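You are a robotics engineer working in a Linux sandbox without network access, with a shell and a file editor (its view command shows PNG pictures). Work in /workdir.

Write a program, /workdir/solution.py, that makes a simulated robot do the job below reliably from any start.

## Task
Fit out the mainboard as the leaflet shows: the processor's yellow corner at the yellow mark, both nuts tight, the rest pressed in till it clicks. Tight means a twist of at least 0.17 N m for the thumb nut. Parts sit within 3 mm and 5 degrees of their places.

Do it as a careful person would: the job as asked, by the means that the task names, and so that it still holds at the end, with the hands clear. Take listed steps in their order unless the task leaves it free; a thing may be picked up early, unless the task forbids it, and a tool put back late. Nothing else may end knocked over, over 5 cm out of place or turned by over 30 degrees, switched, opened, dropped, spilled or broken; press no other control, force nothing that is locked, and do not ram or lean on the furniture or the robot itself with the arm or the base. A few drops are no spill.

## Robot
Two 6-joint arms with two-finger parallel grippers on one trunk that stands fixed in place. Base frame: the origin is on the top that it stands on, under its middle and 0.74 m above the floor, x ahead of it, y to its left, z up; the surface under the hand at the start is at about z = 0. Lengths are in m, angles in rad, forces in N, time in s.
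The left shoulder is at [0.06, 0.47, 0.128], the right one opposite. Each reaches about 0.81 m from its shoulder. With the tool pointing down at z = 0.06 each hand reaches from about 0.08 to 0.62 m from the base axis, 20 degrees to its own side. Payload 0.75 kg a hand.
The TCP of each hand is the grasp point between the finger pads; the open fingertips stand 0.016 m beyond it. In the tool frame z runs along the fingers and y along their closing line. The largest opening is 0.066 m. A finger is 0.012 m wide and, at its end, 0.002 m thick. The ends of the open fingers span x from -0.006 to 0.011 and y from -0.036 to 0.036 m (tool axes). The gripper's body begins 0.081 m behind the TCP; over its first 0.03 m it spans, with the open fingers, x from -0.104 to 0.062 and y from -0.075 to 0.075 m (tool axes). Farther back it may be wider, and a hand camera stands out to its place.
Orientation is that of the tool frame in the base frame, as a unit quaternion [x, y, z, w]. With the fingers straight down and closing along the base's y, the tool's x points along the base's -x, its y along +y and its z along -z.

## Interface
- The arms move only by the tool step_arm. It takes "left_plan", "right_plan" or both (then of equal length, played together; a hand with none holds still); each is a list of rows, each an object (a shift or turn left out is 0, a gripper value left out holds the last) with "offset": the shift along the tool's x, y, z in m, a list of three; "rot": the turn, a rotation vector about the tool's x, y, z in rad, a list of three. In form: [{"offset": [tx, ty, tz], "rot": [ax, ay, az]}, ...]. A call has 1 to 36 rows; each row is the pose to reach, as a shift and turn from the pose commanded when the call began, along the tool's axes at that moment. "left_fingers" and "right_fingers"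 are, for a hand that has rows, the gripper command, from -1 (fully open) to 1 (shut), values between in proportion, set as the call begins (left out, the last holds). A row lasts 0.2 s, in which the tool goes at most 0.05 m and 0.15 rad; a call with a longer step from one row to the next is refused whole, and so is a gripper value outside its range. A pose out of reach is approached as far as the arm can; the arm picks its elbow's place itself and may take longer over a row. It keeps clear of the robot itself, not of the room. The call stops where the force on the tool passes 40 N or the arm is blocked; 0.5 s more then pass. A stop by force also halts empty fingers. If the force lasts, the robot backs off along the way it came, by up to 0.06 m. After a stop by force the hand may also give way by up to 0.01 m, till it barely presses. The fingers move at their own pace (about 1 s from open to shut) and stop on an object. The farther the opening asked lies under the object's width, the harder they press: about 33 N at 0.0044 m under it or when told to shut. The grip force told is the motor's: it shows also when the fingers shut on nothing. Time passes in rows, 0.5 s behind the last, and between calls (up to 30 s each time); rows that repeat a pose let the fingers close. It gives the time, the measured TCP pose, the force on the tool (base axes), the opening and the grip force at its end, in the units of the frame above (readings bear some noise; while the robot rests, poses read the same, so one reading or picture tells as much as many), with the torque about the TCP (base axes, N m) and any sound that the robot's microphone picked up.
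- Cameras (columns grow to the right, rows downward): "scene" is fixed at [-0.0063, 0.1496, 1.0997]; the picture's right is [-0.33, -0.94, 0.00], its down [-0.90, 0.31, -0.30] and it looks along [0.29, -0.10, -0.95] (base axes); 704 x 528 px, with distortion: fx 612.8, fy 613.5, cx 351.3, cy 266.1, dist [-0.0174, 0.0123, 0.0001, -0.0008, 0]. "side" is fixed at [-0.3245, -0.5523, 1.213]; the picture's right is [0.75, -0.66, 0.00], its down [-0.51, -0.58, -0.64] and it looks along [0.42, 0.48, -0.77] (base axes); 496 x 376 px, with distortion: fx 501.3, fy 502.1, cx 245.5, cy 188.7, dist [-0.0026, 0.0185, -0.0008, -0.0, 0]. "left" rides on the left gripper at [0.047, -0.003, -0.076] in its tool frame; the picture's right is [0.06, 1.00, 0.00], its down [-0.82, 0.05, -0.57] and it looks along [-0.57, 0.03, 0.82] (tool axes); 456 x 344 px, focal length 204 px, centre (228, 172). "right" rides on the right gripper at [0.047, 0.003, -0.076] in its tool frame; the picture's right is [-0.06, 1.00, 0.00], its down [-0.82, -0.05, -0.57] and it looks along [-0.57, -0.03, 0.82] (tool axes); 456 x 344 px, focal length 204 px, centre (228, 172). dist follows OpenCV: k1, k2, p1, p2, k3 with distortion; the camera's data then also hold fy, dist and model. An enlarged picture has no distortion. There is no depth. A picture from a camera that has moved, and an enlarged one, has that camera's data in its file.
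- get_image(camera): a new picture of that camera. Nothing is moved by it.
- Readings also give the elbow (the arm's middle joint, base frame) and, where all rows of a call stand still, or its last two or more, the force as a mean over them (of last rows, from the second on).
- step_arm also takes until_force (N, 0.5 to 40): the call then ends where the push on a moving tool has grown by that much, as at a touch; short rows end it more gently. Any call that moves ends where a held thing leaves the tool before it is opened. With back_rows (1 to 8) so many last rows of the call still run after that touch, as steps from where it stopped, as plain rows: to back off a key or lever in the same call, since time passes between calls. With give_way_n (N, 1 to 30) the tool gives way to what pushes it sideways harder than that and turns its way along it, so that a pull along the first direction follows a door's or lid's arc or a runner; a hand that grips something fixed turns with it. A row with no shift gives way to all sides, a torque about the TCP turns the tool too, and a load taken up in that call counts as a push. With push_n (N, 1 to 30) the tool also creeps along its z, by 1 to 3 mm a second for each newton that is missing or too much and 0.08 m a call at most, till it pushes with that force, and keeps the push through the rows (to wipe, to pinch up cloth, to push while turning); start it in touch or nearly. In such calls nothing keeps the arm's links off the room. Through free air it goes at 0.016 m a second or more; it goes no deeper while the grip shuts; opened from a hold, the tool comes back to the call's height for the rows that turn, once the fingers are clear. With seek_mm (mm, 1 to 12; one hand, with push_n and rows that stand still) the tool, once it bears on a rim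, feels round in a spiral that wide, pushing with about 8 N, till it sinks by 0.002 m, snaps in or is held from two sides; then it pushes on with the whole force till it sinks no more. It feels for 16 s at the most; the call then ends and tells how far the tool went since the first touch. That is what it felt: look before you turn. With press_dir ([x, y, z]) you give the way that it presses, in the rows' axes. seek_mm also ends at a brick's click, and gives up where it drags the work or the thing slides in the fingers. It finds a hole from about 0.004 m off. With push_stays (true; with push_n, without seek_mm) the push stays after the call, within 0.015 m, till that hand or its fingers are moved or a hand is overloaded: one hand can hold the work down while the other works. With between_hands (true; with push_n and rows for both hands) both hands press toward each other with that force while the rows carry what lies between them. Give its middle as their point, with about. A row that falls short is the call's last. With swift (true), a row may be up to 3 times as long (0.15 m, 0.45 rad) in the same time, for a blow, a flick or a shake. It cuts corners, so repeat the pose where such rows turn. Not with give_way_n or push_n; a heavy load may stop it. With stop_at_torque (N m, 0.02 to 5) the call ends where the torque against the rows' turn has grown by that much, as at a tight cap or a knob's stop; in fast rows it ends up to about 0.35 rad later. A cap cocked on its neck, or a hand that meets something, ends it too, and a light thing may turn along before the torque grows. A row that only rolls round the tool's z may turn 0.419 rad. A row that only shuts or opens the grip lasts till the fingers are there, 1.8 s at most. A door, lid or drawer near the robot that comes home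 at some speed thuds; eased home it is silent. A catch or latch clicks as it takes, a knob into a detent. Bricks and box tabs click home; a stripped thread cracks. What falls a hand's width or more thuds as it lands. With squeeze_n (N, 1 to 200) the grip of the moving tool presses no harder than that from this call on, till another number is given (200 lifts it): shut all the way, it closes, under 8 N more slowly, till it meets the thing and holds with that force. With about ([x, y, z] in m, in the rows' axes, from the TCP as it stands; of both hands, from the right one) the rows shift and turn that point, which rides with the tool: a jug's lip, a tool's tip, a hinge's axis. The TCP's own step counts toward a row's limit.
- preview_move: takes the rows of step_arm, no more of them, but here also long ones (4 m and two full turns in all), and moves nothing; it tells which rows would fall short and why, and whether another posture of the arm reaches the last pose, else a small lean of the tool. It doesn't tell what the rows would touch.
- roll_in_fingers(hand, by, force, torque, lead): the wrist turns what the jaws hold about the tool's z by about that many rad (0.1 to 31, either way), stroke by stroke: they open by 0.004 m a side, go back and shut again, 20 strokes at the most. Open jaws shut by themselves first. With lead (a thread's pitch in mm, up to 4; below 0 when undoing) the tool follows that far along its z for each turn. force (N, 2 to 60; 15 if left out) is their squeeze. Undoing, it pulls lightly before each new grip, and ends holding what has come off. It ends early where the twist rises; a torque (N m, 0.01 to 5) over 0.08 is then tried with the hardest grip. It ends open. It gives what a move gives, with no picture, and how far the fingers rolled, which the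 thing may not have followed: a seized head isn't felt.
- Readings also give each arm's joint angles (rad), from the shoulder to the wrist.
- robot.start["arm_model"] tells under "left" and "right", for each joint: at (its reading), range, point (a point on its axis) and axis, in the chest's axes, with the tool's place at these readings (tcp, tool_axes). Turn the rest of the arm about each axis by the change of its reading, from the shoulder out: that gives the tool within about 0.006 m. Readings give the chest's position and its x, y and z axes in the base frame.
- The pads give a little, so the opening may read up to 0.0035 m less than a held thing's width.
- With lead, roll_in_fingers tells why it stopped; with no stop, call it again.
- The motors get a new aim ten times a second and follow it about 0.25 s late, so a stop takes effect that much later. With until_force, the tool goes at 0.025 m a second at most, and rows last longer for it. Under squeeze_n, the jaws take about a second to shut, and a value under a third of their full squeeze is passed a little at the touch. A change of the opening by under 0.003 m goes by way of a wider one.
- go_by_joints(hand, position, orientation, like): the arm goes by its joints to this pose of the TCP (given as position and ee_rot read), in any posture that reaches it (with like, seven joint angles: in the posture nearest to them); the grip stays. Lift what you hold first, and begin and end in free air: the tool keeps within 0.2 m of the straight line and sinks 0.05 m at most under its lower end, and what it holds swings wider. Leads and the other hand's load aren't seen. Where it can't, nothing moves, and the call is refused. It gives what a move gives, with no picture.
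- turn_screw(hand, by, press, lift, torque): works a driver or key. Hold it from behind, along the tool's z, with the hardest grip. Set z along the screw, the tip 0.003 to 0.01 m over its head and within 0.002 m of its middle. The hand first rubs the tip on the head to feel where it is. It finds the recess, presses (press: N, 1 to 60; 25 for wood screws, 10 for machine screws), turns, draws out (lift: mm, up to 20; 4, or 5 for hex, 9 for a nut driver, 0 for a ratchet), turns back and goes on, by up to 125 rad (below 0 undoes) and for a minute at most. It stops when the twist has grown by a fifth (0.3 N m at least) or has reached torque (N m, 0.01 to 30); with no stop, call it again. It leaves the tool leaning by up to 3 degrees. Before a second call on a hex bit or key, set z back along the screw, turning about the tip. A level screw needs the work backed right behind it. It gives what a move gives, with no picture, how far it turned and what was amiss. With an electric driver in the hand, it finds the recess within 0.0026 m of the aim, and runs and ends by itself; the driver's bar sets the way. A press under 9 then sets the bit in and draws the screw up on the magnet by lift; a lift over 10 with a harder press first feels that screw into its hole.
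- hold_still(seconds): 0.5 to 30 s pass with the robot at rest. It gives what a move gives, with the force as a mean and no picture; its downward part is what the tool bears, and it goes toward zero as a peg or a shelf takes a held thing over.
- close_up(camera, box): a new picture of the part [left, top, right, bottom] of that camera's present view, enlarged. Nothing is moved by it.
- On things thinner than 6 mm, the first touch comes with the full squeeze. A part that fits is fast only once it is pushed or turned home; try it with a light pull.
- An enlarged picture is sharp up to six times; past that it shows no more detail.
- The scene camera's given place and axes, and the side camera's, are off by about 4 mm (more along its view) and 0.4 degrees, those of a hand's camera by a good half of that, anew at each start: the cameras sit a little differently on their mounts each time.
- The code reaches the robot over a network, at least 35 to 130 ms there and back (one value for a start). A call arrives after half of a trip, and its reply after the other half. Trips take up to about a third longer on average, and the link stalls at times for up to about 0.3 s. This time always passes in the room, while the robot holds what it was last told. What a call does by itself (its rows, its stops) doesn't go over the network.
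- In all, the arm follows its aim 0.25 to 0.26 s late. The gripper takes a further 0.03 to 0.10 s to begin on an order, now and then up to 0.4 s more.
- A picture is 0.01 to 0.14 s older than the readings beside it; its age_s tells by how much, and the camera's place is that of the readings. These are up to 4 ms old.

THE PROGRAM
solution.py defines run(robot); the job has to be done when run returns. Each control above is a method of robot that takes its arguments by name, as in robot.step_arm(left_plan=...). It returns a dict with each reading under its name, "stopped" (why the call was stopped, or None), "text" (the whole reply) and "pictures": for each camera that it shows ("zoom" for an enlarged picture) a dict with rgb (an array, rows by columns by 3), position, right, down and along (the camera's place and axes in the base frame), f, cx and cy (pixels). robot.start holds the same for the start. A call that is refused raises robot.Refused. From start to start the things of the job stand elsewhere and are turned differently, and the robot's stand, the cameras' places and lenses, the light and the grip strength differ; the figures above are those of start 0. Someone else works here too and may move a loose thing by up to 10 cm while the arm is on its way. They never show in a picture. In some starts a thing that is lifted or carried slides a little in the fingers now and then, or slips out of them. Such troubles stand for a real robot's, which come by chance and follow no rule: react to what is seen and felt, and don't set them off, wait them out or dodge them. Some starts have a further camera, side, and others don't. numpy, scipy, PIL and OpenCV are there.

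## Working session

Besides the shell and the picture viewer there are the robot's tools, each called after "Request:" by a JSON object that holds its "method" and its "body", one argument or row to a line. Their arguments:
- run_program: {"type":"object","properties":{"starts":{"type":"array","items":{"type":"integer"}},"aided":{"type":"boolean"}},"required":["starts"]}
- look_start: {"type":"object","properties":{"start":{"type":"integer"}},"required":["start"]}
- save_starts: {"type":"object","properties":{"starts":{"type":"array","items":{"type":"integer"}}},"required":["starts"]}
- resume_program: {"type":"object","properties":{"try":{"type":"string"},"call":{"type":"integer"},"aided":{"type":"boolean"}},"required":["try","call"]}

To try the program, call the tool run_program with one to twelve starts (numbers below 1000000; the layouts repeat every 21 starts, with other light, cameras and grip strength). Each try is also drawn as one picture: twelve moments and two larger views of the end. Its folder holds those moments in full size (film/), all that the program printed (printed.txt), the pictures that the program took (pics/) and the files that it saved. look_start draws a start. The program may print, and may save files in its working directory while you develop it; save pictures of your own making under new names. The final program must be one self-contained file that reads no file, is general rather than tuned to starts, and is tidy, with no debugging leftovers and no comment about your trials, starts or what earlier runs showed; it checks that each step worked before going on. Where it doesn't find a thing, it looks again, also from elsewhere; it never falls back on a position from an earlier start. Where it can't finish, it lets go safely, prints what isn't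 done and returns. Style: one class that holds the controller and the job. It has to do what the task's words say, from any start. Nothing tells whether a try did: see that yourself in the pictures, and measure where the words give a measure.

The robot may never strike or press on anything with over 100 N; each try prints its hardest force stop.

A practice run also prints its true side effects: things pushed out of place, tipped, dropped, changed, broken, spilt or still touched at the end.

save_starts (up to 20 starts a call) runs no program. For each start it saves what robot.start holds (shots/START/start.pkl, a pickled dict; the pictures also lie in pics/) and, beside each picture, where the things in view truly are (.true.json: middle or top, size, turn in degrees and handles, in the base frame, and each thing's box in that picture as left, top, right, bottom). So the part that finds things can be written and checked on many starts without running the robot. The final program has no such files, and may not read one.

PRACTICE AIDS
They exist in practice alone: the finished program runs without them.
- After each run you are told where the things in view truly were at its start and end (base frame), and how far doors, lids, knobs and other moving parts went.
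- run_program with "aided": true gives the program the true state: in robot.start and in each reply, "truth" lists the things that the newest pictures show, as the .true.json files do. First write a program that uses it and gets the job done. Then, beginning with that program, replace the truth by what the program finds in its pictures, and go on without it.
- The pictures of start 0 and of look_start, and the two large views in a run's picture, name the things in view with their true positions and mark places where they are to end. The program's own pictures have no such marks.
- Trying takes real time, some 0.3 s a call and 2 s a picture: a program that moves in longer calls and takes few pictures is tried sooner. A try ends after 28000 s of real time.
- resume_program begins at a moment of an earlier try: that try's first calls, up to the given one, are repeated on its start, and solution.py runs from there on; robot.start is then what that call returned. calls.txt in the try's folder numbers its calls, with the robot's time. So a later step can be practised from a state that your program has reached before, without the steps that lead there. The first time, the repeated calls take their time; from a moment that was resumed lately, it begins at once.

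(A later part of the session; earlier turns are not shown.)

```bash
cd /workdir && cat src/g_finding.py src/g_seeing.py
```

```text
    # ------------------------------------------------------------ finding things

    def shoot(self, camera, box):
        """An enlarged picture of a part of a camera's view."""
        picture = self.call("close_up", camera=camera, box=[int(v) for v in box])["pictures"]["zoom"]
        if camera == "scene":
            return View(picture, self.tints[camera], self.left.body() + self.right.body())
        arm = getattr(self, camera)
        view = View(picture, self.tints[camera], [(fingers(arm.opening, 1.5), arm.tool())])
        view.pose = arm.camera()
        return view

    def chart(self, camera, whole):
        """Takes enlarged pictures of all the table that shows in a camera's whole view."""
        pixels = whole.project(Chart.grid(0.02).reshape(-1, 3))
        pixels, size = pixels[whole.holds(pixels)], whole.size / 2.6
        last = np.maximum(pixels.max(0) - size, 0)
        first = np.minimum(pixels.min(0), last)
        corners = itertools.product(*map(np.linspace, first, last, 2 + ((last - first) / (0.82 * size)).astype(int)))
        boxes = [(*corner, *(corner + size)) for corner in corners
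                 if np.all(abs(pixels - corner - size / 2) < 0.41 * size, 1).any()]
        return Chart([self.shoot(camera, box) for box in [(0, 0, *whole.size)] + boxes])

    def charts(self):
        """Yields charts of the table: by the scene camera with the left arm in two places, then by the left hand."""
        for swung in (0.75, 1.9):
            self.park(self.right), self.park(self.left, swung)
            self.overview = self.chart("scene", View(self.robot.start["pictures"]["scene"]))
            self.leaflets += [Thing(LEAFLET, T) for T in self.overview.leaflets()
                              if all(abs(T[1, 3] - known.pose[1, 3]) > 0.3 for known in self.leaflets)]
            self.place_board(self.spot(self.overview, self.board))
            if self.board.pose is not None:
                self.holder.pose = self.spot(self.overview, self.holder)
                yield self.overview
        if self.board.pose is None:
            raise Trouble("the board is nowhere to be seen")
        self.employ(self.left)
        for place in ((0.22, 0.3, 0), (0.42, 0.44, 0), (0.44, 0.14, 0), (0.2, -0.02, 0), (0.4, -0.08, 0)):
            self.face(self.left, np.array(place), 0.3)
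            chart = self.chart("left", self.left.view())
            if self.holder.pose is None:
                self.holder.pose = self.spot(chart, self.holder)
            yield chart

    def survey(self, wanted):
        """Looks for these parts as they are laid out, till all are surely found."""
        for number, chart in enumerate(self.charts()):
            for _ in range(2):
                self.identify(chart, [part for part in wanted if part.merit < SURE])
            if all(part.merit >= SURE for part in wanted) and (self.leaflets or number):
                break
        self.clutter = self.overview.clutter(self.scenery())
        if self.first_sight is None:
            self.first_sight, self.laid_out = self.overview, self.scenery(self.board, self.holder)

    def spot(self, chart, thing):
        """The pose of the board or the holder; it stays what it was unless the chart clearly shows another."""
        others = self.scenery(self.board, self.holder, *self.parts)
        (likeness, guess), = chart.candidates(thing.shape, yawed(np.eye(4), 1), 1, chart.hidden_by(others))
        fit = max((Fit(chart.views[:1], thing.shape, guess @ T, spread(4, 6, 0.1, 0.05), others, 800)
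                   for T in yawed(np.eye(4), 1)[::6]), key=lambda fit: fit.score)
        self.log('spot', len(thing.shape.solids), '%.2f %.2f' % (likeness, fit.score), fit.pose[:2, 3] * 1e3, yaw_of(fit.pose) / DEG)
        if likeness < 0.33 or fit.score < 0.25:
            return thing.pose
        if thing.pose is not None and norm(apply(fit.pose, thing.shape.corners) - apply(thing.pose, thing.shape.corners)).max() < 6 * MM:
            return thing.pose
        return flat_pose(*fit.pose[:2, 3], 0, yaw_of(fit.pose))

    def matches(self, chart, part, fallen):
        """The places in a chart that look like the part, as it is laid out or else fallen, each as (merit, pose)."""
        unsure = [part] + [other for other in self.parts if other.merit < SURE]
        beds = [self.board, self.holder] + [self.rest] * (part.shape is PROCESSOR)
        on_board = chart.hidden_by([(BOARD, self.board.pose)])
        barred = chart.hidden_by(self.scenery(*beds, *unsure))
        if part.upset and chart is self.overview:
            barred |= ~(chart.changed_since(self.first_sight) | chart.hidden_by(self.laid_out))
        lies = part.lies(part.falls if fallen else part.rests)
        guesses = chart.candidates(part.shape, lies, 5, barred | on_board)
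        if fallen:
            guesses += chart.candidates(part.shape, lies, 3, barred | ~on_board)
        guesses = [(likeness, self.perched(part, T, chart.eye),
                    spread(4, 6, 4, 8) if fallen or T[2, 2] < 0.9 else spread(4, 6, 0.4, 0.1)) for likeness, T in guesses]
        if self.holder.pose is not None and not fallen:
            guesses += [(0.8, self.holder.pose @ slot, spread(1.5, 1, 0.4, 0.5)) for slot in part.slots]
        others, found = self.scenery(*unsure), []
        for likeness, T, doubt in guesses:
            view = chart.view_of(part.shape, T)
            fit = locate(view, part.shape, T, doubt, others, 600)
            found.append((likeness * fit.score * hue_match(view, part.shape, fit.pose, others), fit.pose))
        return found

    def perched(self, part, T, eye):
        """A part's pose on the table, moved towards the eye till it rests on the board or the holder, if it is over one."""
        middle = apply(T, part.shape.middle)
        beds = [(thing.shape, thing.pose) for thing in (self.board, self.holder) if thing.pose is not None]
        level = np.clip(1 - cast(beds, np.r_[middle[:2], 1], -UP[None])[0][0], 0, 0.027)
        return shifted(T, (eye - middle) * level / (eye - middle)[2])

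    def rivals(self, part, T):
        """The other parts that are believed to be where this one would be."""
        return [other for other in self.parts if other is not part and other.pose is not None
                and other.shape.distance(apply(inv(other.pose) @ T, part.shape.middle[None]), MM) < MM]

    def identify(self, chart, parts):
        """Gives these parts the best places in a chart that no other part has a better claim to."""
        kinds = {part.shape: part for part in parts}
        found = {shape: self.matches(chart, part, False) for shape, part in kinds.items()}
        claims = [(merit, T, part) for part in parts for merit, T in found[part.shape]]
        for merit, T, part in ranked(claims):
            rivals = self.rivals(part, T)
            if merit > max([0.04, part.merit] + [other.merit for other in rivals]):
                for other in rivals:
                    other.lose()
                part.pose, part.merit = T, merit
        self.log('identify', *['%s %.2f %s' % (p.name, p.merit, p.pose is not None and (np.round(apply(p.pose, p.shape.middle) * 1e3), np.round(p.pose[2, :3], 1))) for p in parts]) if parts else None

    def suspects(self, chart, part):
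        """The poses in a chart that are worth a closer look for a lost part, the best first."""
        found = self.matches(chart, part, False)
        found += [(merit * (1 if part.upset else 0.7), T) for merit, T in self.matches(chart, part, True)]
        found = [(merit, T) for merit, T in ranked(found) if merit > 0.08
                 and all(other.merit < SURE for other in self.rivals(part, T))]
        self.log('suspects', *['%.2f %s' % (m, np.round(apply(T, part.shape.middle) * 1e3)) for m, T in found[:5]])
        return [T for _, T in found]

    def inspect(self, part):
        """Looks at a loose part from close by, and finds just how it lies. Returns whether it is there."""
        middle, others = apply(part.pose, part.shape.middle), self.scenery(part)
        still = spread(5, 5, 0.4, 0.1) if part.pose[2, 2] > 0.999 else spread(5, 5, 3, 4)
        for _ in range(2):
            self.face(self.left, middle, 0.17)
            view = self.look(self.left, apply(part.pose, part.around(0.04)))
            fits = [(locate(view, part.shape, part.pose @ twin, doubt, others, 2000), handicap)
                    for twin in part.look_alikes() for doubt, handicap in ((still, 0), (spread(6, 6, 7, 10), 0.07))]
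            merits = [(fit.score - handicap) * hue_match(view, part.shape, fit.pose, others) for fit, handicap in fits]
            fit = fits[np.argmax(merits)][0]
            self.note('inspect ' + part.name, self.left, [view], fit, others)
            self.log('  merits', np.array(merits), mmdeg(gap(fit.pose, part.pose)))
            if max(merits) > 0.22:
                part.pose, part.merit = fit.pose, 1
                return True
        return False

    def study(self, part):
        """Finds how a part lies that may have fallen, from above and from aside. Returns whether it is there."""
        arm, shape, others = self.left, part.shape, self.scenery(part)
        middle, floor = apply(part.pose, shape.middle), apply(part.pose, shape.corners)[:, 2].min()
        self.face(arm, middle, 0.17)
        above = self.look(arm, apply(part.pose, part.around(0.02)))
        guesses = [shifted(T, (*middle[:2], max(floor, 0))) for T in part.lies(part.falls)]
        found = [appraise(above, shape, part.pose, spread(4, 6), others)] + shortlist(above, shape, guesses, others)
        merit, best = ranked(found)[0]
        self.keep(part, 'above', above, others, found)
        if merit < 0.15:
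            return False
        for lean in (0.7, 0.55):
            self.face(arm, apply(best, shape.middle), 0.17, lean)
            aside = self.look(arm, apply(best, part.around()))
            merit, T = triangulate(above, aside, shape, [T for _, T in found], others)
            self.keep(part, 'aside', aside, others, [(merit, T)])
            if merit > 0.3:
                part.pose, part.merit, part.upset = T, 1, True
                return True
        return False

    def confirm(self, part):
        return part.pose is not None and (not part.upset and self.inspect(part) or self.study(part))

    def find(self, part):
        """Makes sure where a loose part is; if it is not where it was, the whole table is searched."""
        if self.confirm(part):
            return
        part.lose()
        checked = [np.ones(3)]
        for chart in self.charts():
            quota = len(checked) + 2
            for T in self.suspects(chart, part):
                middle = apply(T, part.shape.middle)
                if len(checked) < quota and norm(middle - checked).min() > 0.012:
                    checked.append(middle)
                    part.pose = T
                    if self.confirm(part):
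                        self.clutter = self.overview.clutter(self.scenery())
                        return
                    part.lose()
        raise Trouble("it is nowhere to be seen")

    # ------------------------------------------------------------ seeing with a hand's camera

    def look(self, arm, points=None):
        """A picture from the hand, enlarged around the points if there are any."""
        whole = arm.view()
        pixels = np.array([(0, 0), whole.size]) if points is None else np.clip(whole.project(points), 0, whole.size)
        half = whole.size / 2 * np.clip(np.max(np.ptp(pixels, axis=0) / whole.size), 0.2, 1)
        middle = np.clip((pixels.min(0) + pixels.max(0)) / 2, half, whole.size - half)
        return self.shoot(arm.hand, (*(middle - half), *(middle + half)))

    def vantages(self, arm, centre, near, far, lean):
        """Postures in which the hand's camera looks at a point from so far away, leaning by up to so much."""
        around, spin, leans, distances = self.random.rand(4, 4000, 1)
        back = turn(UP * around * 2 * np.pi) @ turn(X * leans * lean)
        tools = pose(centre + back[..., 2] * (near + (far - near) * distances),
                     back @ turn(UP * spin * 2 * np.pi) @ turn(X * (np.pi + 0.15))) @ inv(arm.mount)
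        postures, margin = arm.solve(tools), 0.03 if arm.calibrated else 0.06
        postures = [angles for angles in postures[(arm.room(postures) > 0.15) & (abs(postures[:, 3]) < 1.3)][:200]
                    if self.clearance(apply(arm.tool(angles), hand_skin(WIDEST, 15)), margin) >= margin
                    and not arm.fouls_base(angles, WIDEST)]
        if not postures:
            raise Trouble("the hand's camera cannot be brought there")
        return np.array(postures)

    def face(self, arm, centre, distance, lean=0.2):
        """Brings the hand's camera to look at a point from about so far and so steeply, and from a new side."""
        postures = self.vantages(arm, centre, distance - 0.02, distance + 0.12, 0.9)
        sights = arm.camera(postures)[:, :3, 3] - centre
        cost = (abs(np.arccos(sights[:, 2] / norm(sights)) - lean) + 6 * abs(norm(sights) - distance)
                + 0.2 * abs(postures - arm.angles).max(1) + (norm(sights + centre - arm.camera()[:3, 3]) < 0.05)
                + 2 * (cast(self.scenery(), centre + UP * 0.03, sights - UP * 0.03)[0] < 1))
        self.travel(arm, arm.tool(postures[cost.argmin()]), WIDEST)

    def sight_board(self, arm, views):
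        """Learns the arm's errors from the board. Returns the board's pose as the arm sees it from here."""
        camera, board = arm.camera(), self.board.pose
        there = lever(board[:3, 3] - camera[:3, 3])
        doubt = np.linalg.cholesky(there @ arm.camera_doubt(arm.angles) @ there.T) * 1.5
        others = self.scenery(self.board)
        fit = Fit(views, BOARD, board, doubt, others, 0)
        if fit.score < 0.62 or not arm.calibrated:
            wide = Fit(views[:1], BOARD, board, spread(10, 5, 0.5, 0.2) if arm.calibrated else doubt, others, 3000)
            wide = Fit(views, BOARD, wide.pose, spread(3, 1.5), others, 0)
            fit = wide if wide.score > fit.score + 0.1 or not arm.calibrated else fit
        self.note("board", arm, views, fit, others)
        if fit.score < (0.23 if arm.calibrated else 0.33):
            return None
        if arm.calibrated and norm(gap(fit.pose, board)[[0, 1, 5]] / (1, 1, 10)) > 2 * MM:
            self.log('BOARD MOVED', mmdeg(gap(fit.pose, board)))
            self.place_board(flat_pose(*fit.pose[:2, 3], 0, yaw_of(fit.pose)))
        back = np.linalg.inv(there)
        seen = self.board.pose @ inv(fit.pose) @ camera
        arm.learn(arm.angles, seen, back @ fit.covariance @ back.T)
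        for view in views:
            view.pose = arm.camera()
        return arm.camera() @ inv(seen) @ self.board.pose

    def place_board(self, T):
        self.board.pose = T
        for part in self.parts:
            if part.seat is not None:
                part.pose = T @ part.seat

    def calibrate(self, arm):
        """Looks at the board from postures that tell most about the arm's errors, till they are well known."""
        far = np.clip(norm(self.board.pose[:3, 3] - arm.shoulder) / 0.25 - 2, 0, 1)
        postures = self.vantages(arm, self.board.pose[:3, 3], 0.22, 0.3 + 0.1 * far, 0.7 + 0.3 * far)
        for _ in range(min(12, len(postures))):
            gain = np.linalg.slogdet(arm.camera_doubt(postures))[1]
            best = np.argmax(gain - 1.2 * abs(postures - arm.angles).max(1))
            self.travel(arm, arm.tool(postures[best]), WIDEST)
            self.sight_board(arm, [self.look(arm), self.look(arm, apply(self.board.pose, BOARD.corners * 0.6))])
            postures = np.delete(postures, best, 0)
            if len(arm.sightings) >= 6:
                arm.calibrated = True
                self.log('errors', arm.hand, arm.errors * 1e3)
                return
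        raise Trouble("the hand's camera does not find the board")

    def sight_part(self, arm, part, doubt):
        """Finds a lying part anew from close by."""
        views = [self.look(arm, apply(part.pose, part.around()))]
        others = self.scenery(part)
        fit = locate(views[0], part.shape, part.pose, doubt, others, 1500)
        self.note(part.name, arm, views, fit, others)
        if fit.score < 0.25:
            part.lose()
            raise Trouble("it is not where it was seen")
        part.pose = fit.pose

    def sight_load(self, arm, view):
        """Finds how the part sits between the fingers; it is taken to have slid only where that shows clearly."""
        tool, others = arm.tool(), self.scenery(arm.load)
        axes = lever(tool[:3, :3] @ (arm.grasp[:3, 3] - TIP)) @ np.kron(np.eye(2), tool[:3, :3])
        firm, loose, wild = (
            locate(view, arm.load.shape, tool @ arm.grasp, axes * doubt * np.repeat((MM, DEG), 3), others, 800)
            for doubt in ((0.5, 1.2, 1.2, 0.5, 0.15, 0.6), (3, 1.2, 4, 1, 4, 1), (6, 3, 6, 5, 10, 4)))
        fit = loose if loose.score > firm.score + 0.05 or arm.jolted else firm
        fit = wild if wild.score > fit.score + 0.12 else fit
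        self.note("held " + arm.load.name, arm, [view], fit, others)
        self.log('  firm %.2f loose %.2f wild %.2f' % (firm.score, loose.score, wild.score), mmdeg(gap(inv(tool) @ fit.pose, arm.grasp)))
        if fit.score < 0.25:
            raise Trouble("it is not seen between the fingers")
        arm.grasp, arm.jolted = inv(tool) @ fit.pose, False

    def sight_seated(self, arm, part, board=None):
        """How far a part on the board is from its seat, in the seat's axes, and that seat's pose as the arm sees it."""
        view = self.look(arm, apply(self.board.pose @ part.seat, part.around()))
        if board is None:
            board = self.need_board(arm, [self.look(arm), view])
        others = [(shape, board @ inv(self.board.pose) @ T) for shape, T in self.scenery(part)]
        fit = Fit([view], part.shape, board @ part.seat, spread(1.5, 1.5, 3, 2), others, 1500)
        self.note('seated ' + part.name, arm, [view], fit, others)
        miss = gap(inv(board @ part.seat) @ fit.pose, np.eye(4))
        self.log('SEATED', part.name, '%.2f' % fit.score, mmdeg(miss))
        return (miss if fit.score > 0.25 else np.ones(6)), board @ part.seat

    def need_board(self, arm, views):
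        board = self.sight_board(arm, views)
        if board is None:
            self.overview = None
            raise Trouble("the board is not where it was seen")
        return board
```

```bash
cd /workdir && cat src/h_handling.py
```

```text
    # ------------------------------------------------------------ taking hold

    def strain(self, arm, T):
        """How awkward it is to bring the tool down to T; infinite where the arm cannot."""
        angles = arm.solve(T)
        room = np.minimum(arm.room(angles), arm.room(arm.solve(shifted(T, UP * 0.05))))
        lowest = T[..., 2, 3] + (T[..., 2, :3] @ np.vstack([HAND_BODY.corners, fingers(0).corners]).T).min(-1)
        cost = abs(angles[..., 3]) + abs(angles[..., 5]) / 4 + 0.1 / (abs(room) + 0.05)
        return np.where((room > 0.04) & (lowest > -5 * MM), cost, np.inf)

    def elbow_room(self, part, T, width):
        """The opening that keeps the fingers best clear of the part and all else at T, and by how much."""
        openings = np.minimum(width + np.array([16, 12, 8, 5]) * MM, WIDEST)
        skins = [apply(T, hand_skin(opening, 5)) for opening in openings]
        gaps = np.array([(openings - width) / 2, [self.distance(skin, 8 * MM, part) for skin in skins],
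                         [3 * skin[:, 2].min() + 4 * MM for skin in skins]])
        best = np.exp(-gaps / (1.5 * MM)).sum(0).argmin()
        return openings[best], gaps[:2, best].min()

    def choose_grasp(self, arm, part, grasps, goals):
        """The best (grasp, goal) for taking the part from where it is to one of the goals, or None.

        After a setback, chance has a say in the choice.
        """
        strains = self.strain(arm, part.pose @ np.array([grasp.tool for grasp in grasps]))
        grasps = [grasp._replace(cost=grasp.cost + strain + self.random.rand() * min(self.setbacks, 3))
                  for grasp, strain in zip(grasps, strains) if strain < np.inf]
        grasps = [grasp._replace(cost=grasp.cost + self.crowding(arm, part, part.pose, grasp))
                  for grasp in sorted(grasps, key=lambda grasp: grasp.cost)[:120]
                  if arm.room(arm.solve(part.stand_off(grasp, 0.035))) > 0.02]
        if not (grasps and len(goals)):
            return None
        tools = np.array([grasp.tool for grasp in grasps])
        costs = np.array([[grasp.cost for grasp in grasps] + self.strain(arm, goal @ tools) for goal in goals])
        best, choice = np.inf, None
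        for g, k in zip(*np.unravel_index(np.argsort(costs, None)[:200], costs.shape)):
            if costs[g, k] >= best:
                break
            cost = costs[g, k] + self.crowding(arm, part, goals[g], grasps[k])
            if cost < best:
                best, choice = cost, (grasps[k], goals[g])
        return choice

    def crowding(self, arm, part, T, grasp):
        """A cost for the want of room round the hand when it holds the part at T."""
        opening, clear = self.elbow_room(part, T @ grasp.tool, grasp.width)
        clear = self.distance(apply(T @ grasp.tool, hand_skin(grasp.width, 5)), clear, part)
        lowest = apply(T @ grasp.tool, hand_skin(opening, 5))[:, 2].min()
        if min(clear, lowest) < -(2.5 + 0.7 * self.setbacks) * MM or arm.fouls_base(arm.solve(T @ grasp.tool), opening):
            return np.inf
        return max(0, 4.5 - clear / MM) ** 2 / 4 + max(0, 3 - lowest / MM) ** 2 / 6

    def take(self, arm, part, grasp, rise=0.4, lean=0.1):
        """Shuts the fingers on the part, guided by sight; its height (mm) and tilt (degrees) are in so much doubt."""
        opening = self.elbow_room(part, part.pose @ grasp.tool, grasp.width)[0]
        self.log('TAKE', arm.hand, part.name, 'tip', apply(grasp.tool, TIP) * 1e3, 'z', grasp.tool[:3, 2], 'cost %.1f open %.0f clear %.1f low %.1f' % (grasp.cost, opening / MM, self.elbow_room(part, part.pose @ grasp.tool, grasp.width)[1] / MM, apply(part.pose @ grasp.tool, hand_skin(opening, 5))[:, 2].min() / MM))
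        self.travel(arm, part.stand_off(grasp, 0.035), WIDEST)
        self.sight_part(arm, part, spread(6, 6, rise, lean))
        self.line(arm, part.stand_off(grasp, 6 * MM), opening=opening)
        self.sight_part(arm, part, spread(2, 2, rise, lean))
        self.settle(arm, part.stand_off(grasp, 6 * MM), max((opening - grasp.width) / 5, MM))
        goal, part.upset, part.misses = part.pose @ grasp.tool, True, part.misses + 1
        if self.line(arm, goal, 0.4) or norm(gap(goal, arm.tool())[:3]) > 7 * MM and norm(arm.force) > 10:
            raise Trouble("something is in the fingers' way")
        self.settle(arm, goal, 1.0 * MM, 2)
        self.log('at grasp', mmdeg(gap(part.pose @ grasp.tool, arm.tool())), arm.force)
        self.grip(arm, 0)
        self.log('gripped', arm.opening, arm.squeeze, 'width', grasp.width)
        if not 0.85 * grasp.width - 3.5 * MM < arm.opening < grasp.width + 9 * MM:
            raise Trouble("the fingers did not get hold of it")
        arm.load, arm.grasp, part.misses = part, inv(arm.tool()) @ part.pose, 0

    def pick(self, arm, part, grasp):
        hemmed_in = self.elbow_room(part, part.pose @ grasp.tool, grasp.width)[1] < 0.5 * MM or part.misses >= 2
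        if part.upset and hemmed_in and self.shove(part):
            raise Trouble("there is no room for the fingers round it")
        self.take(arm, part, grasp, *((1, 1.5) if part.upset else (3, 3) if abs(part.pose[2, 2]) < 0.9 else ()))
        if part.shape is PROCESSOR and self.rest.pose is None and 8 * MM < part.pose[2, 3] < 18 * MM:
            self.rest.pose = part.pose
        self.line(arm, shifted(arm.tool(), UP * 0.05), 0.5)
        self.check_hold(arm)

    def check_hold(self, arm):
        if arm.opening < 2 * MM:
            raise Trouble("it has slipped out of the fingers")

    def let_go(self, arm, way=UP * 0.045):
        part = arm.load
        part.pose = arm.tool() @ arm.grasp
        self.ease(arm)
        self.grip(arm, self.elbow_room(part, arm.tool(), arm.opening + 1 * MM)[0])
        arm.load = None
        self.line(arm, shifted(arm.tool(), way), 0.6)

    def fetch(self, part):
        """Gets the part into the left hand, fit for putting it in. Returns the seat that suits the grasp."""
        goals = [self.board.pose @ seat for seat in part.seats]
        for _ in range(4):
            choice = self.choose_grasp(self.left, part, part.grasps, goals)
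            if choice:
                self.pick(self.left, part, choice[0])
                return inv(self.board.pose) @ choice[1]
            if self.hand_over(part, goals):
                return part.seats[0]
            if not (self.lay_anew(part) or self.shove(part)):
                break
            self.find(part)
        raise Trouble("there is no way to take it")

    def hand_over(self, part, goals):
        """Takes a flat part by one end with the right hand and gives it to the left. Returns whether that can be done."""
        left, right = self.left, self.right
        ends = [grasp._replace(cost=grasp.cost + 1.2 * (abs(grasp.tool[0, 2]) < 0.05)) for grasp in part.spare
                if abs(apply(grasp.tool, TIP)[0]) > 0.03 and grasp.tool[0, 2] * grasp.tool[0, 3] < 0.003]
        meetings = [pose((0.27, 0, 0.12), turn(-X * np.pi / 4) @ turn(UP * np.pi * (part.pose[2, 1] > 0)))]
        if part.shape is MEMORY and part.pose[2, 2] > 0.9:
            near = np.sign((right.shoulder - part.pose[:3, 3]) @ part.pose[:3, 0])
            ends = [grasp for grasp in pinch((50 * near, 0, 22), Y, 6.7, sorted((30 * near, 42 * near)))
                    if grasp.tool[2, 0] > 0]
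            meetings = [flat_pose(0.27, 0.02, 0.08, -near * yaw * DEG) for yaw in (45, 70, 95)]
        choice = ends and self.choose_grasp(right, part, ends, meetings)
        if not choice:
            return False
        self.employ(right)
        self.pick(right, part, choice[0])
        self.travel(right, choice[1] @ inv(right.grasp))
        for last in (False, False, True):
            try:
                self.take_over(part, goals)
                break
            except Trouble as trouble:
                self.log('take over failed', trouble)
                if last:
                    raise
                self.withdraw(left)
        self.grip(right, WIDEST)
        self.line(right, right.tool() @ pose((0, 0, -0.06)), 0.6)
        self.park(right)
        self.check_hold(left)
        return True

    def take_over(self, part, goals):
        """Shuts the left hand on the part that the right hand holds out."""
        left, right = self.left, self.right
        self.check_hold(right)
        self.sight_load(right, self.look(right, apply(right.tool() @ right.grasp, part.around())))
        giver = Thing(Shape(fingers(right.opening, 1).solids + HAND_BODY.solids), right.tool())
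        part.pose, right.load = right.tool() @ right.grasp, None
        self.fixtures.append(giver)
        try:
            choice = self.choose_grasp(left, part, part.grasps, goals)
            if not choice:
                raise Trouble("the left hand cannot take it over")
            self.take(left, part, choice[0], 5, 1.5)
        finally:
            self.fixtures.remove(giver)
            right.load = None if left.load else part

    def withdraw(self, arm):
        """Opens the empty fingers a little and draws them back."""
        self.grip(arm, min(max(arm.opening, 10 * MM) + 8 * MM, WIDEST), squeeze_n=200)
        self.line(arm, arm.tool() @ pose(-UP * 0.06), 0.5)

    def free_places(self, part, faces, shared):
        """Poses in which the part would rest on one of these faces, with room round it; if asked, for both hands."""
        spots = np.array(list(itertools.product(np.arange(0.11, 0.45, 0.02), np.arange(-0.1, 0.5, 0.02), [0])))
        for arm in self.arms[:1 + shared]:
            spots = spots[abs(norm(spots - arm.shoulder * (1, 1, 0)) - 0.38) < 0.185]
        rooms = [self.distance(spot[None] + UP * 5 * MM, 0.08, part) - 0.05 * norm(spot - (0.25, 0.2, 0)) for spot in spots]
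        places = [shifted(T, spot) for spot in spots[np.argsort(rooms)[-12:]] for face in faces for T in yawed(face, 1)[::3]]
        return [T for T in places if self.distance(apply(T, part.skin) * (1, 1, 0.3), 0.012, part) >= 0.012]

    def lay(self, arm, goal):
        """Sets the load down on the table."""
        self.travel(arm, shifted(goal, UP * 0.03) @ inv(arm.grasp))
        self.line(arm, goal @ inv(arm.grasp), 0.3, wrench=np.zeros(6))
        self.let_go(arm)

    def lay_anew(self, part):
        """Moves a flat part to between the arms, or turns any other towards upright. Returns whether that can be done."""
        by_top = np.array([grasp.tool for grasp in part.spare + part.grasps if grasp.tool[2, 2] < -0.65])
        for faces in part.stages:
            for arm in self.arms:
                goals = self.free_places(part, faces, part.flat or arm is self.right)
                goals = [T for T in goals if part.flat or self.strain(self.left, T @ by_top).min() < 1.5]
                choice = self.choose_grasp(arm, part, part.spare, goals)
                if choice:
                    self.employ(arm)
                    self.pick(arm, part, choice[0])
                    self.lay(arm, choice[1])
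                    self.employ(self.left)
                    return True
        return False

    def shoves(self, part):
        """Yields (worth, arm, tool, opening, shift) for each way to push a part along to where it has more room."""
        skin, middle = apply(part.pose, part.skin), apply(part.pose, part.shape.middle)
        tip = max(skin[:, 2].min() + 2 * MM, middle[2] - 4 * MM)
        for across, way, _ in np.swapaxes(turn(UP * np.arange(24)[:, None] * np.pi / 12), 1, 2):
            rooms = np.array([self.distance(skin + way * k / 100 + UP * 2 * MM, 0.03, part) for k in range(12)])
            rooms = rooms[np.cumprod(rooms > np.clip(rooms[0] - MM, -3.5 * MM, MM)) > 0]
            if not len(rooms) or rooms.max() < rooms[0] + 5 * MM:
                continue
            opening = np.clip(0.4 * np.ptp(skin @ across), 4 * MM, 0.04)
            back = ((middle - skin) @ way)[abs((skin - middle) @ across) < opening / 2 + 8 * MM].max()
            start, shift = np.r_[(middle - way * (back + 0.01))[:2], tip], way * (rooms.argmax() / 100 + 5 * MM)
            for arm, side, lean in itertools.product(self.arms, SIDES, (0, 0.3, -0.15)):
                R = turn(across * lean) @ np.array([way * side, across * side, -UP]).T
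                path = shifted(pose(start - R @ TIP, R), np.linspace(0 * shift, shift, 6))
                clear = min(self.distance(apply(T, hand_skin(opening, 5)), 5 * MM, part) for T in path)
                if clear > 0 and not any(arm.fouls_base(angles, opening) for angles in arm.solve(path)):
                    worth = (rooms.max() + 4 * clear) / MM - 60 * norm(shift) - 3 * self.strain(arm, path).max()
                    yield worth, arm, path[0], opening, shift

    def shove(self, part):
        """Pushes a part that is hemmed in to where it has more room. Returns whether that can be done."""
        worth, *best = max(self.shoves(part), key=lambda shove: shove[0], default=[-np.inf])
        if worth == -np.inf:
            return False
        arm, start, opening, shift = best
        self.log('SHOVE', arm.hand, part.name, '%.0f' % worth, shift * 1e3, opening)
        self.employ(arm)
        self.travel(arm, shifted(start, UP * 0.045), opening)
        self.settle(arm, shifted(start, UP * 0.045))
        self.line(arm, start, 0.3)
        self.line(arm, shifted(start, shift), 0.2)
        self.line(arm, shifted(arm.tool(), UP * 0.05 - shift / norm(shift) * 0.01), 0.5)
        part.pose, part.upset, part.misses = shifted(part.pose, shift * (1 - 5 * MM / norm(shift))), True, 0
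        self.employ(self.left)
        return True

    def put_aside(self, arm):
        """Sets the load down at a free place, on the face that leaves the hand most nearly upright."""
        part = arm.load
        part.pose = arm.tool() @ arm.grasp
        for face in sorted(part.faces, key=lambda face: (face @ inv(arm.grasp))[2, 2])[:2]:
            goals = self.free_places(part, [face], False)
            goals = [T for T in goals if self.strain(arm, T @ inv(arm.grasp)) < np.inf]
            costs = [self.strain(arm, T @ inv(arm.grasp))
                     + self.crowding(arm, part, T, Grasp(inv(arm.grasp), arm.opening, 0)) for T in goals]
            for best in np.argsort(costs)[:min(4, np.isfinite(costs).sum())]:
                with contextlib.suppress(Trouble):
                    return self.lay(arm, goals[best]) if arm.load else None
        below = self.clearance(np.vstack([apply(part.pose, part.skin), apply(arm.tool(), hand_skin(WIDEST, 15))]), 0.3)
        self.line(arm, shifted(arm.tool(), -UP * below), 0.3)
        self.let_go(arm)

    # ------------------------------------------------------------ putting in

    def line_up(self, arm, seat):
        """Brings the load just over its seat, by sight. Returns the seat's pose as the arm sees it."""
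        part = arm.load
        self.travel(arm, shifted(self.board.pose @ seat, UP * (part.rim + 0.03)) @ inv(arm.grasp))
        for _ in range(2):
            self.check_hold(arm)
            near = apply(arm.tool() @ arm.grasp, part.around())
            views = [self.look(arm), self.look(arm, np.vstack([near, apply(self.board.pose @ seat, part.around())]))]
            self.sight_load(arm, views[1])
            place = self.need_board(arm, views) @ seat
            goal = shifted(place, UP * (part.rim + 5 * MM)) @ inv(arm.grasp)
            self.line(arm, goal, 0.5)
            self.settle(arm, goal)
        return place

    def offset(self, arm, seat):
        """Where the load is, in the axes of its seat."""
        return (inv(seat) @ arm.tool() @ arm.grasp)[:3, 3]

    def touch_down(self, arm, seat):
        """Sets the load lightly on its seat, again and again till it lands true. Returns whether it did."""
        part, lead, clicks = arm.load, np.zeros(3), self.clicks
        for _ in range(6):
            over, under = (shifted(seat, lead + UP * (part.rim + z * MM)) @ inv(arm.grasp) for z in (4, -2.5))
            if lead.any():
                self.line(arm, shifted(arm.tool(), UP * max(over[2, 3] - arm.tool()[2, 3], 3 * MM)), 0.4)
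            if norm(gap(over, arm.tool())[:2]) > 0.7 * MM:
                self.line(arm, over, 0.4)
            self.line(arm, under, 0.12, wrench=np.zeros(6))
            miss = self.offset(arm, seat)
            self.log('touch', where(self, arm, seat), arm.force)
            if self.clicks > clicks or abs(miss[:2]).max() < (0.9 if miss[2] > part.rim - 1.8 * MM else 1.6) * MM:
                return True
            if miss[2] > part.rim + 3 * MM:
                break
            lead[:2] = np.clip(lead[:2] - 0.4 * (seat[:3, :3] @ miss)[:2], -2.5 * MM, 2.5 * MM)
        return False

    def lower(self, arm, seat):
        """Lets the load down from where it has touched, as far as it goes under a light push. Returns its height."""
        height = self.offset(arm, seat)[2]
        for _ in range(8):
            here = arm.tool() @ arm.grasp
            goal = pose(here[:3, 3] - UP * np.clip(height + 2 * MM, 2 * MM, 7 * MM), seat[:3, :3]) @ inv(arm.grasp)
            self.line(arm, goal, 0.12, wrench=np.zeros(6))
            if self.offset(arm, seat)[2] > height - 1.5 * MM:
                self.push(arm, goal, 3, np.eye(3)[:2] * 1.5)
            before, height = height, self.offset(arm, seat)[2]
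            if height > before - 1.5 * MM:
                break
        self.log('  lower', where(self, arm, seat), arm.force)
        self.ease(arm)
        return height

    def press_in(self, arm, seat):
        """Presses the load in from where it has touched down, till it clicks. Returns whether it has entered."""
        part, clicks = arm.load, self.clicks
        size = (part.shape.high - part.shape.low)[:2]
        sway = seat[:3, :2].T * np.maximum(size / size.max(), 0.4)[:, None] * np.clip(size.max() / 0.025, 1.5, 4)
        arm.jolted, first = True, self.offset(arm, seat)[2]
        for force in np.arange(5, min(part.force, max(0.85 * arm.squeeze, 18)), 6):
            here = arm.tool() @ arm.grasp
            stopped = self.push(arm, pose(here[:3, 3] - UP * MM, seat[:3, :3]) @ inv(arm.grasp), force,
                                sway * min(1, force / 10))
            miss = self.offset(arm, seat)
            self.log('  bear', force, where(self, arm, seat), arm.force)
            if self.clicks > clicks or stopped or miss[2] < -2 * MM or abs(miss[:2]).max() > 3 * MM:
                break
        self.ease(arm)
        sunk = miss[2] < max(0.6 * part.rim, 2.5 * MM, min(first, part.rim + MM) - 1.5 * MM)
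        return self.clicks > clicks or (sunk and abs(miss[:2]).max() < 2.5 * MM)

    def press_home(self, arm, part, height):
        """Presses on the top of a part that stands this high with both fingertips, which also levels it."""
        thumbs = min(part.thumbs, key=lambda way: way.cost + self.strain(arm, part.pose @ way.tool))
        self.travel(arm, shifted(part.pose @ thumbs.tool, UP * 0.03), thumbs.width)
        goal, clicks = self.need_board(arm, [self.look(arm)]) @ part.seat @ thumbs.tool, self.clicks
        self.line(arm, shifted(goal, UP * (height + 5 * MM)), 0.5)
        self.settle(arm, shifted(goal, UP * (height + 5 * MM)))
        self.line(arm, shifted(goal, UP * (height - MM)), 0.12, wrench=np.zeros(6))
        start = arm.tool()
        for force in part.force * np.array([0.25, 0.5, 0.75, 1, 1]):
            stopped = self.push(arm, pose(np.r_[start[:2, 3], arm.tool()[2, 3] - MM], goal[:3, :3]), force, np.zeros((2, 3)))
            self.log('  thumbs', force, mmdeg(gap(arm.tool(), goal)), arm.force)
            if self.clicks > clicks or stopped or norm(gap(arm.tool(), start)[:2]) > 4 * MM:
                break
        self.ease(arm)
        self.line(arm, shifted(arm.tool(), UP * 0.045), 0.6)
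        part.fast = part.fast or self.clicks > clicks

    def put_in(self, arm, seat):
        """Brings the load into its seat and lets go. After a miss it aims at the likeliest spot not yet tried."""
        part, clicks = arm.load, self.clicks
        spots = np.array(list(itertools.product(np.arange(-2, 2.1, 0.25), repeat=2))) * MM
        odds = np.exp(-0.5 * norm(spots / (1.1 * MM, 0.8 * MM)) ** 2)
        for _ in range(8):
            place = self.line_up(arm, seat)
            if self.touch_down(arm, place @ flat_pose(*spots[odds.argmax()])):
                if part.force:
                    entered = self.clicks > clicks or self.press_in(arm, place)
                else:
                    entered = part.rim < 5 * MM or self.lower(arm, place) < 0.55 * part.rim
                if entered:
                    self.let_go(arm)
                    part.seat, part.pose, part.fast = seat, self.board.pose @ seat, self.clicks > clicks
                    return
            miss = self.offset(arm, place)
            odds *= 1 - 0.55 * np.exp(-(norm(spots - miss[:2]) / MM) ** 2)
            self.log('RETRY', spots[odds.argmax()] / MM)
            self.line(arm, shifted(arm.tool(), UP * (part.rim + 0.015 - miss[2])), 0.3)
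        raise Trouble("it does not go in")
```

```bash
cd /workdir && cat src/i_nuts.py src/j_job.py
```

```text
    # ------------------------------------------------------------ the nuts

    def roll(self, arm, angle, step=0.4, **options):
        """Turns the hand about its own axis by the last joint alone."""
        turns = np.linspace(0, angle, 2 + int(abs(angle) / step))[1:]
        return self.play(arm, arm.aim + np.outer(np.r_[0, turns], np.eye(6)[5]), **options)

    def wound_back(self, arm, seat, height):
        """The tool's pose with the fingertips at this height over a stud, and the wrist turned all the way back."""
        return arm.tool(np.r_[arm.solve(pose(np.r_[seat[:2, 3], height + TIP[2]], turn(X * np.pi)))[:5], -2.75])

    def spin(self, arm, seat, top, angle):
        """One stroke that runs the nut down with both fingertips on its top. Returns the height of that top."""
        above = self.wound_back(arm, seat, top + 4 * MM)
        self.line(arm, pose(above[:3, 3], arm.tool()[:3, :3]), 0.3)
        self.roll(arm, -2.75 - arm.angles[5], opening=13 * MM)
        self.settle(arm, above, 1.2 * MM)
        self.line(arm, shifted(above, -UP * 6 * MM), 0.15, rest=0, wrench=np.r_[-3 * UP, 0, 0, 0])
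        stopped, tip = self.roll(arm, angle), apply(arm.tool(), TIP)
        self.log('  spun', '%.1f' % angle, (tip - seat[:3, 3]) / MM, arm.force)
        if stopped or norm(tip[:2] - seat[:2, 3]) > 0.02:
            raise Trouble("it does not turn under the fingers")
        return tip[2]

    def spin_down(self, arm, seat):
        """Runs a nut that was just set on its stud to the end of its thread. Returns the height of its top."""
        tops = [self.spin(arm, seat, seat[2, 3] + NUT.high[2] + 5 * MM, 5.5)]
        while len(tops) < 12 and not (len(tops) > 5 and tops[-1] > tops[-3] - 0.3 * MM):
            left = (tops[-1] - tops[0] + THREAD) / PITCH * 2 * np.pi
            if left < 2:
                break
            tops.append(self.spin(arm, seat, tops[-1], min(left, 5.5)))
        return tops[-1]

    def tighten(self, arm, part, seat, top):
        """Turns the nut by short strokes beside the cooler, till the fingers slip round it. Returns whether they did.

        The nut has flats, so the opening changes as they slip; at this squeeze that takes well over the twist asked for.
        """
        place = seat[:3, 3] + (seat[:3, 3] - self.cooler.pose[:3, 3]) / 50
        holds = [pose(np.r_[place[:2], top - 5 * MM], self.board.pose[:3, :3] @ turn(UP * yaw) @ turn(X * np.pi)) @ pose(-TIP)
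                 for yaw in (np.pi / 2, -np.pi / 2)]
        hold = min(holds, key=lambda T: self.strain(arm, T)) @ pose(rotation=turn(-UP * 0.3))
        self.line(arm, shifted(arm.tool(), UP * 8 * MM), 0.3)
        self.roll(arm, arm.solve(hold)[5] - arm.angles[5], opening=29 * MM)
        self.settle(arm, shifted(hold, UP * 11 * MM))
        self.line(arm, hold, 0.2)
        slips, pried = 0, False
        for _ in range(16):
            self.settle(arm, hold, 1.2 * MM, 2)
            self.grip(arm, 0, squeeze_n=27)
            openings = [arm.opening]
            for _ in range(3):
                self.roll(arm, 0.2, 0.21)
                openings.append(arm.opening)
            slips = slips + 1 if np.ptp(openings) > 0.5 * MM else 0
            pried = slips and (pried or max(openings - np.minimum.accumulate(openings)) > 0.3 * MM)
            self.log('  stroke', np.array(openings) / MM, '%.2f %.0f' % (arm.twist, arm.squeeze))
            self.grip(arm, 29 * MM, squeeze_n=200)
            if min(openings) < 19 * MM:
                slips = 0
                break
            if slips >= 4 - pried:
                break
            self.roll(arm, arm.solve(hold)[5] - arm.angles[5])
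        self.line(arm, shifted(arm.tool(), UP * 12 * MM), 0.3)
        return slips >= 4 - pried

    def screw_tight(self, arm, part, seat, height):
        """Screws down a nut that was seen this high over its seat."""
        top = seat[2, 3] + NUT.high[2] + max(height, 0)
        self.travel(arm, self.wound_back(arm, seat, top + 0.035), 13 * MM)
        if height > 2 * MM:
            top = self.spin_down(arm, seat)
        else:
            self.line(arm, self.wound_back(arm, seat, top + 3 * MM), 0.3)
        for _ in range(3):
            if self.tighten(arm, part, seat, top) and top < seat[2, 3] + NUT.high[2] + 2.5 * MM:
                self.line(arm, shifted(arm.tool(), UP * 0.035), 0.6)
                part.fast = True
                return
            top = self.spin(arm, seat, top, 5.5)
        raise Trouble("it does not get tight")

    # ------------------------------------------------------------ the whole job

    def install(self, part):
        """One try at bringing a part into its seat and making it fast there."""
        arm = self.left
        if self.overview is None:
            self.survey([])
        self.employ(arm)
        if part.shape is FAN and part.seat is None:
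            self.face(arm, apply(self.cooler.pose, COOLER.middle), 0.17)
            miss = self.sight_seated(arm, self.cooler)[0]
            if self.cooler.has_entered(miss):
                part.seats = [self.cooler.seat @ flat_pose(*miss[:2], 36.5 * MM, miss[5]) @ T for T in yawed(np.eye(4), 1)[::6]]
        if part.seat is None:
            self.find(part)
            misses = [gap(inv(self.board.pose @ seat) @ part.pose, np.eye(4)) for seat in part.seats]
            part.seat = next((seat for seat, miss in zip(part.seats, misses)
                              if part.has_entered(miss) and abs(miss[5]) < max(5, 1.3 * len(misses)) * DEG), None)
        else:
            self.face(arm, apply(part.pose, part.shape.middle), 0.17)
        if part.seat is None:
            self.put_in(arm, self.fetch(part))
        self.fasten(arm, part)

    def fasten(self, arm, part):
        """Checks by sight that a part has entered its seat, and presses or screws it home."""
        for presses in range(5):
            self.grip(arm, WIDEST)
            miss, seat = self.sight_seated(arm, part)
            if not part.has_entered(miss):
                self.face(arm, apply(part.pose, part.shape.middle), 0.17, 0.35)
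                miss, seat = self.sight_seated(arm, part)
            if not part.has_entered(miss):
                part.seat, part.fast = None, False
                raise Trouble("it does not sit in its place")
            if part.shape is NUT and not part.fast:
                return self.screw_tight(arm, part, seat, miss[2])
            if not part.force or (miss[2] < 1.8 * MM or presses) and part.fast or presses >= 2 and miss[2] < 1.2 * MM:
                part.fast = True
                return None
            self.press_home(arm, part, max(miss[2], 0))
        raise Trouble("it does not click")

    def recover(self):
        """Draws both hands back from where a step broke off, and puts down what they still hold."""
        for arm in self.arms:
            if arm.load and arm.opening < 2 * MM:
                arm.load.lose()
                arm.load = None
        for arm in sorted(self.arms, key=lambda arm: arm.load is not None):
            try:
                if arm.load:
                    self.follow(arm, arm.rising(arm.tool(), 0.12), 0.5)
                    self.employ(arm)
                    self.put_aside(arm)
                elif self.clearance(apply(arm.tool(), hand_skin(arm.opening, 15)), 0.03) < 0.03 or self.right.load:
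                    self.withdraw(arm)
            except Trouble as trouble:
                self.log('recover', trouble)
                continue

    def persist(self, part, undone):
        """Tries a part again and again; `undone` keeps, for each part not yet in, the reason why."""
        undone[part.name] = f"the {part.needs} is not in"
        for self.setbacks in range(0 if part.needs in undone else 8):
            try:
                self.log('=====', part.name, self.setbacks); self.save(part)
                self.install(part)
                del undone[part.name]
                return
            except Trouble as trouble:
                undone[part.name] = str(trouble)
                self.log('TROUBLE', trouble)
                self.recover()

    def review(self, parts):
        """Looks over the board from several sides. Returns those of the parts that were not seen to sit well."""
        arm, centre = self.left, self.board.pose[:3, 3] + UP * 0.04
        for lean in (0.6, 0.3, 0.6):
            if parts:
                self.face(arm, centre, 0.24, lean)
                board = self.need_board(arm, [self.look(arm)])
                misses = [self.sight_seated(arm, part, board)[0] for part in parts]
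                parts = [part for part, miss in zip(parts, misses)
                         if not (part.fast and part.has_entered(miss) and miss[2] < 2 * MM)]
        return parts

    def fit_out(self, undone):
        """Does the steps in the leaflet's order, checks the result, and comes back to what is left."""
        self.survey(self.parts)
        self.employ(self.right)
        cards = sorted(self.parts[8:10], key=lambda card: 1 if card.pose is None else card.pose[1, 3])
        for _ in range(3):
            for part in self.parts[:8] + cards + self.parts[10:]:
                if part.name in undone:
                    self.persist(part, undone)
            self.log('REVIEW')
            for part in self.review([part for part in self.parts[2:] if part.name not in undone]):
                self.persist(part, undone)
            if not undone:
                break

    def work(self):
        undone = {part.name: "the work broke off before it" for part in self.parts}
        try:
            self.fit_out(undone)
        except Trouble as trouble:
            print(f"The work broke off: {trouble}.")
            self.recover()
        for arm in self.arms:
            try:
                self.park(arm)
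            except Trouble as trouble:
                print(f"The {arm.hand} hand is not parked: {trouble}.")
        for name, why in undone.items():
            print(f"Not done: the {name} ({why}).")
        if not undone:
            print("The mainboard is fitted out.")
```

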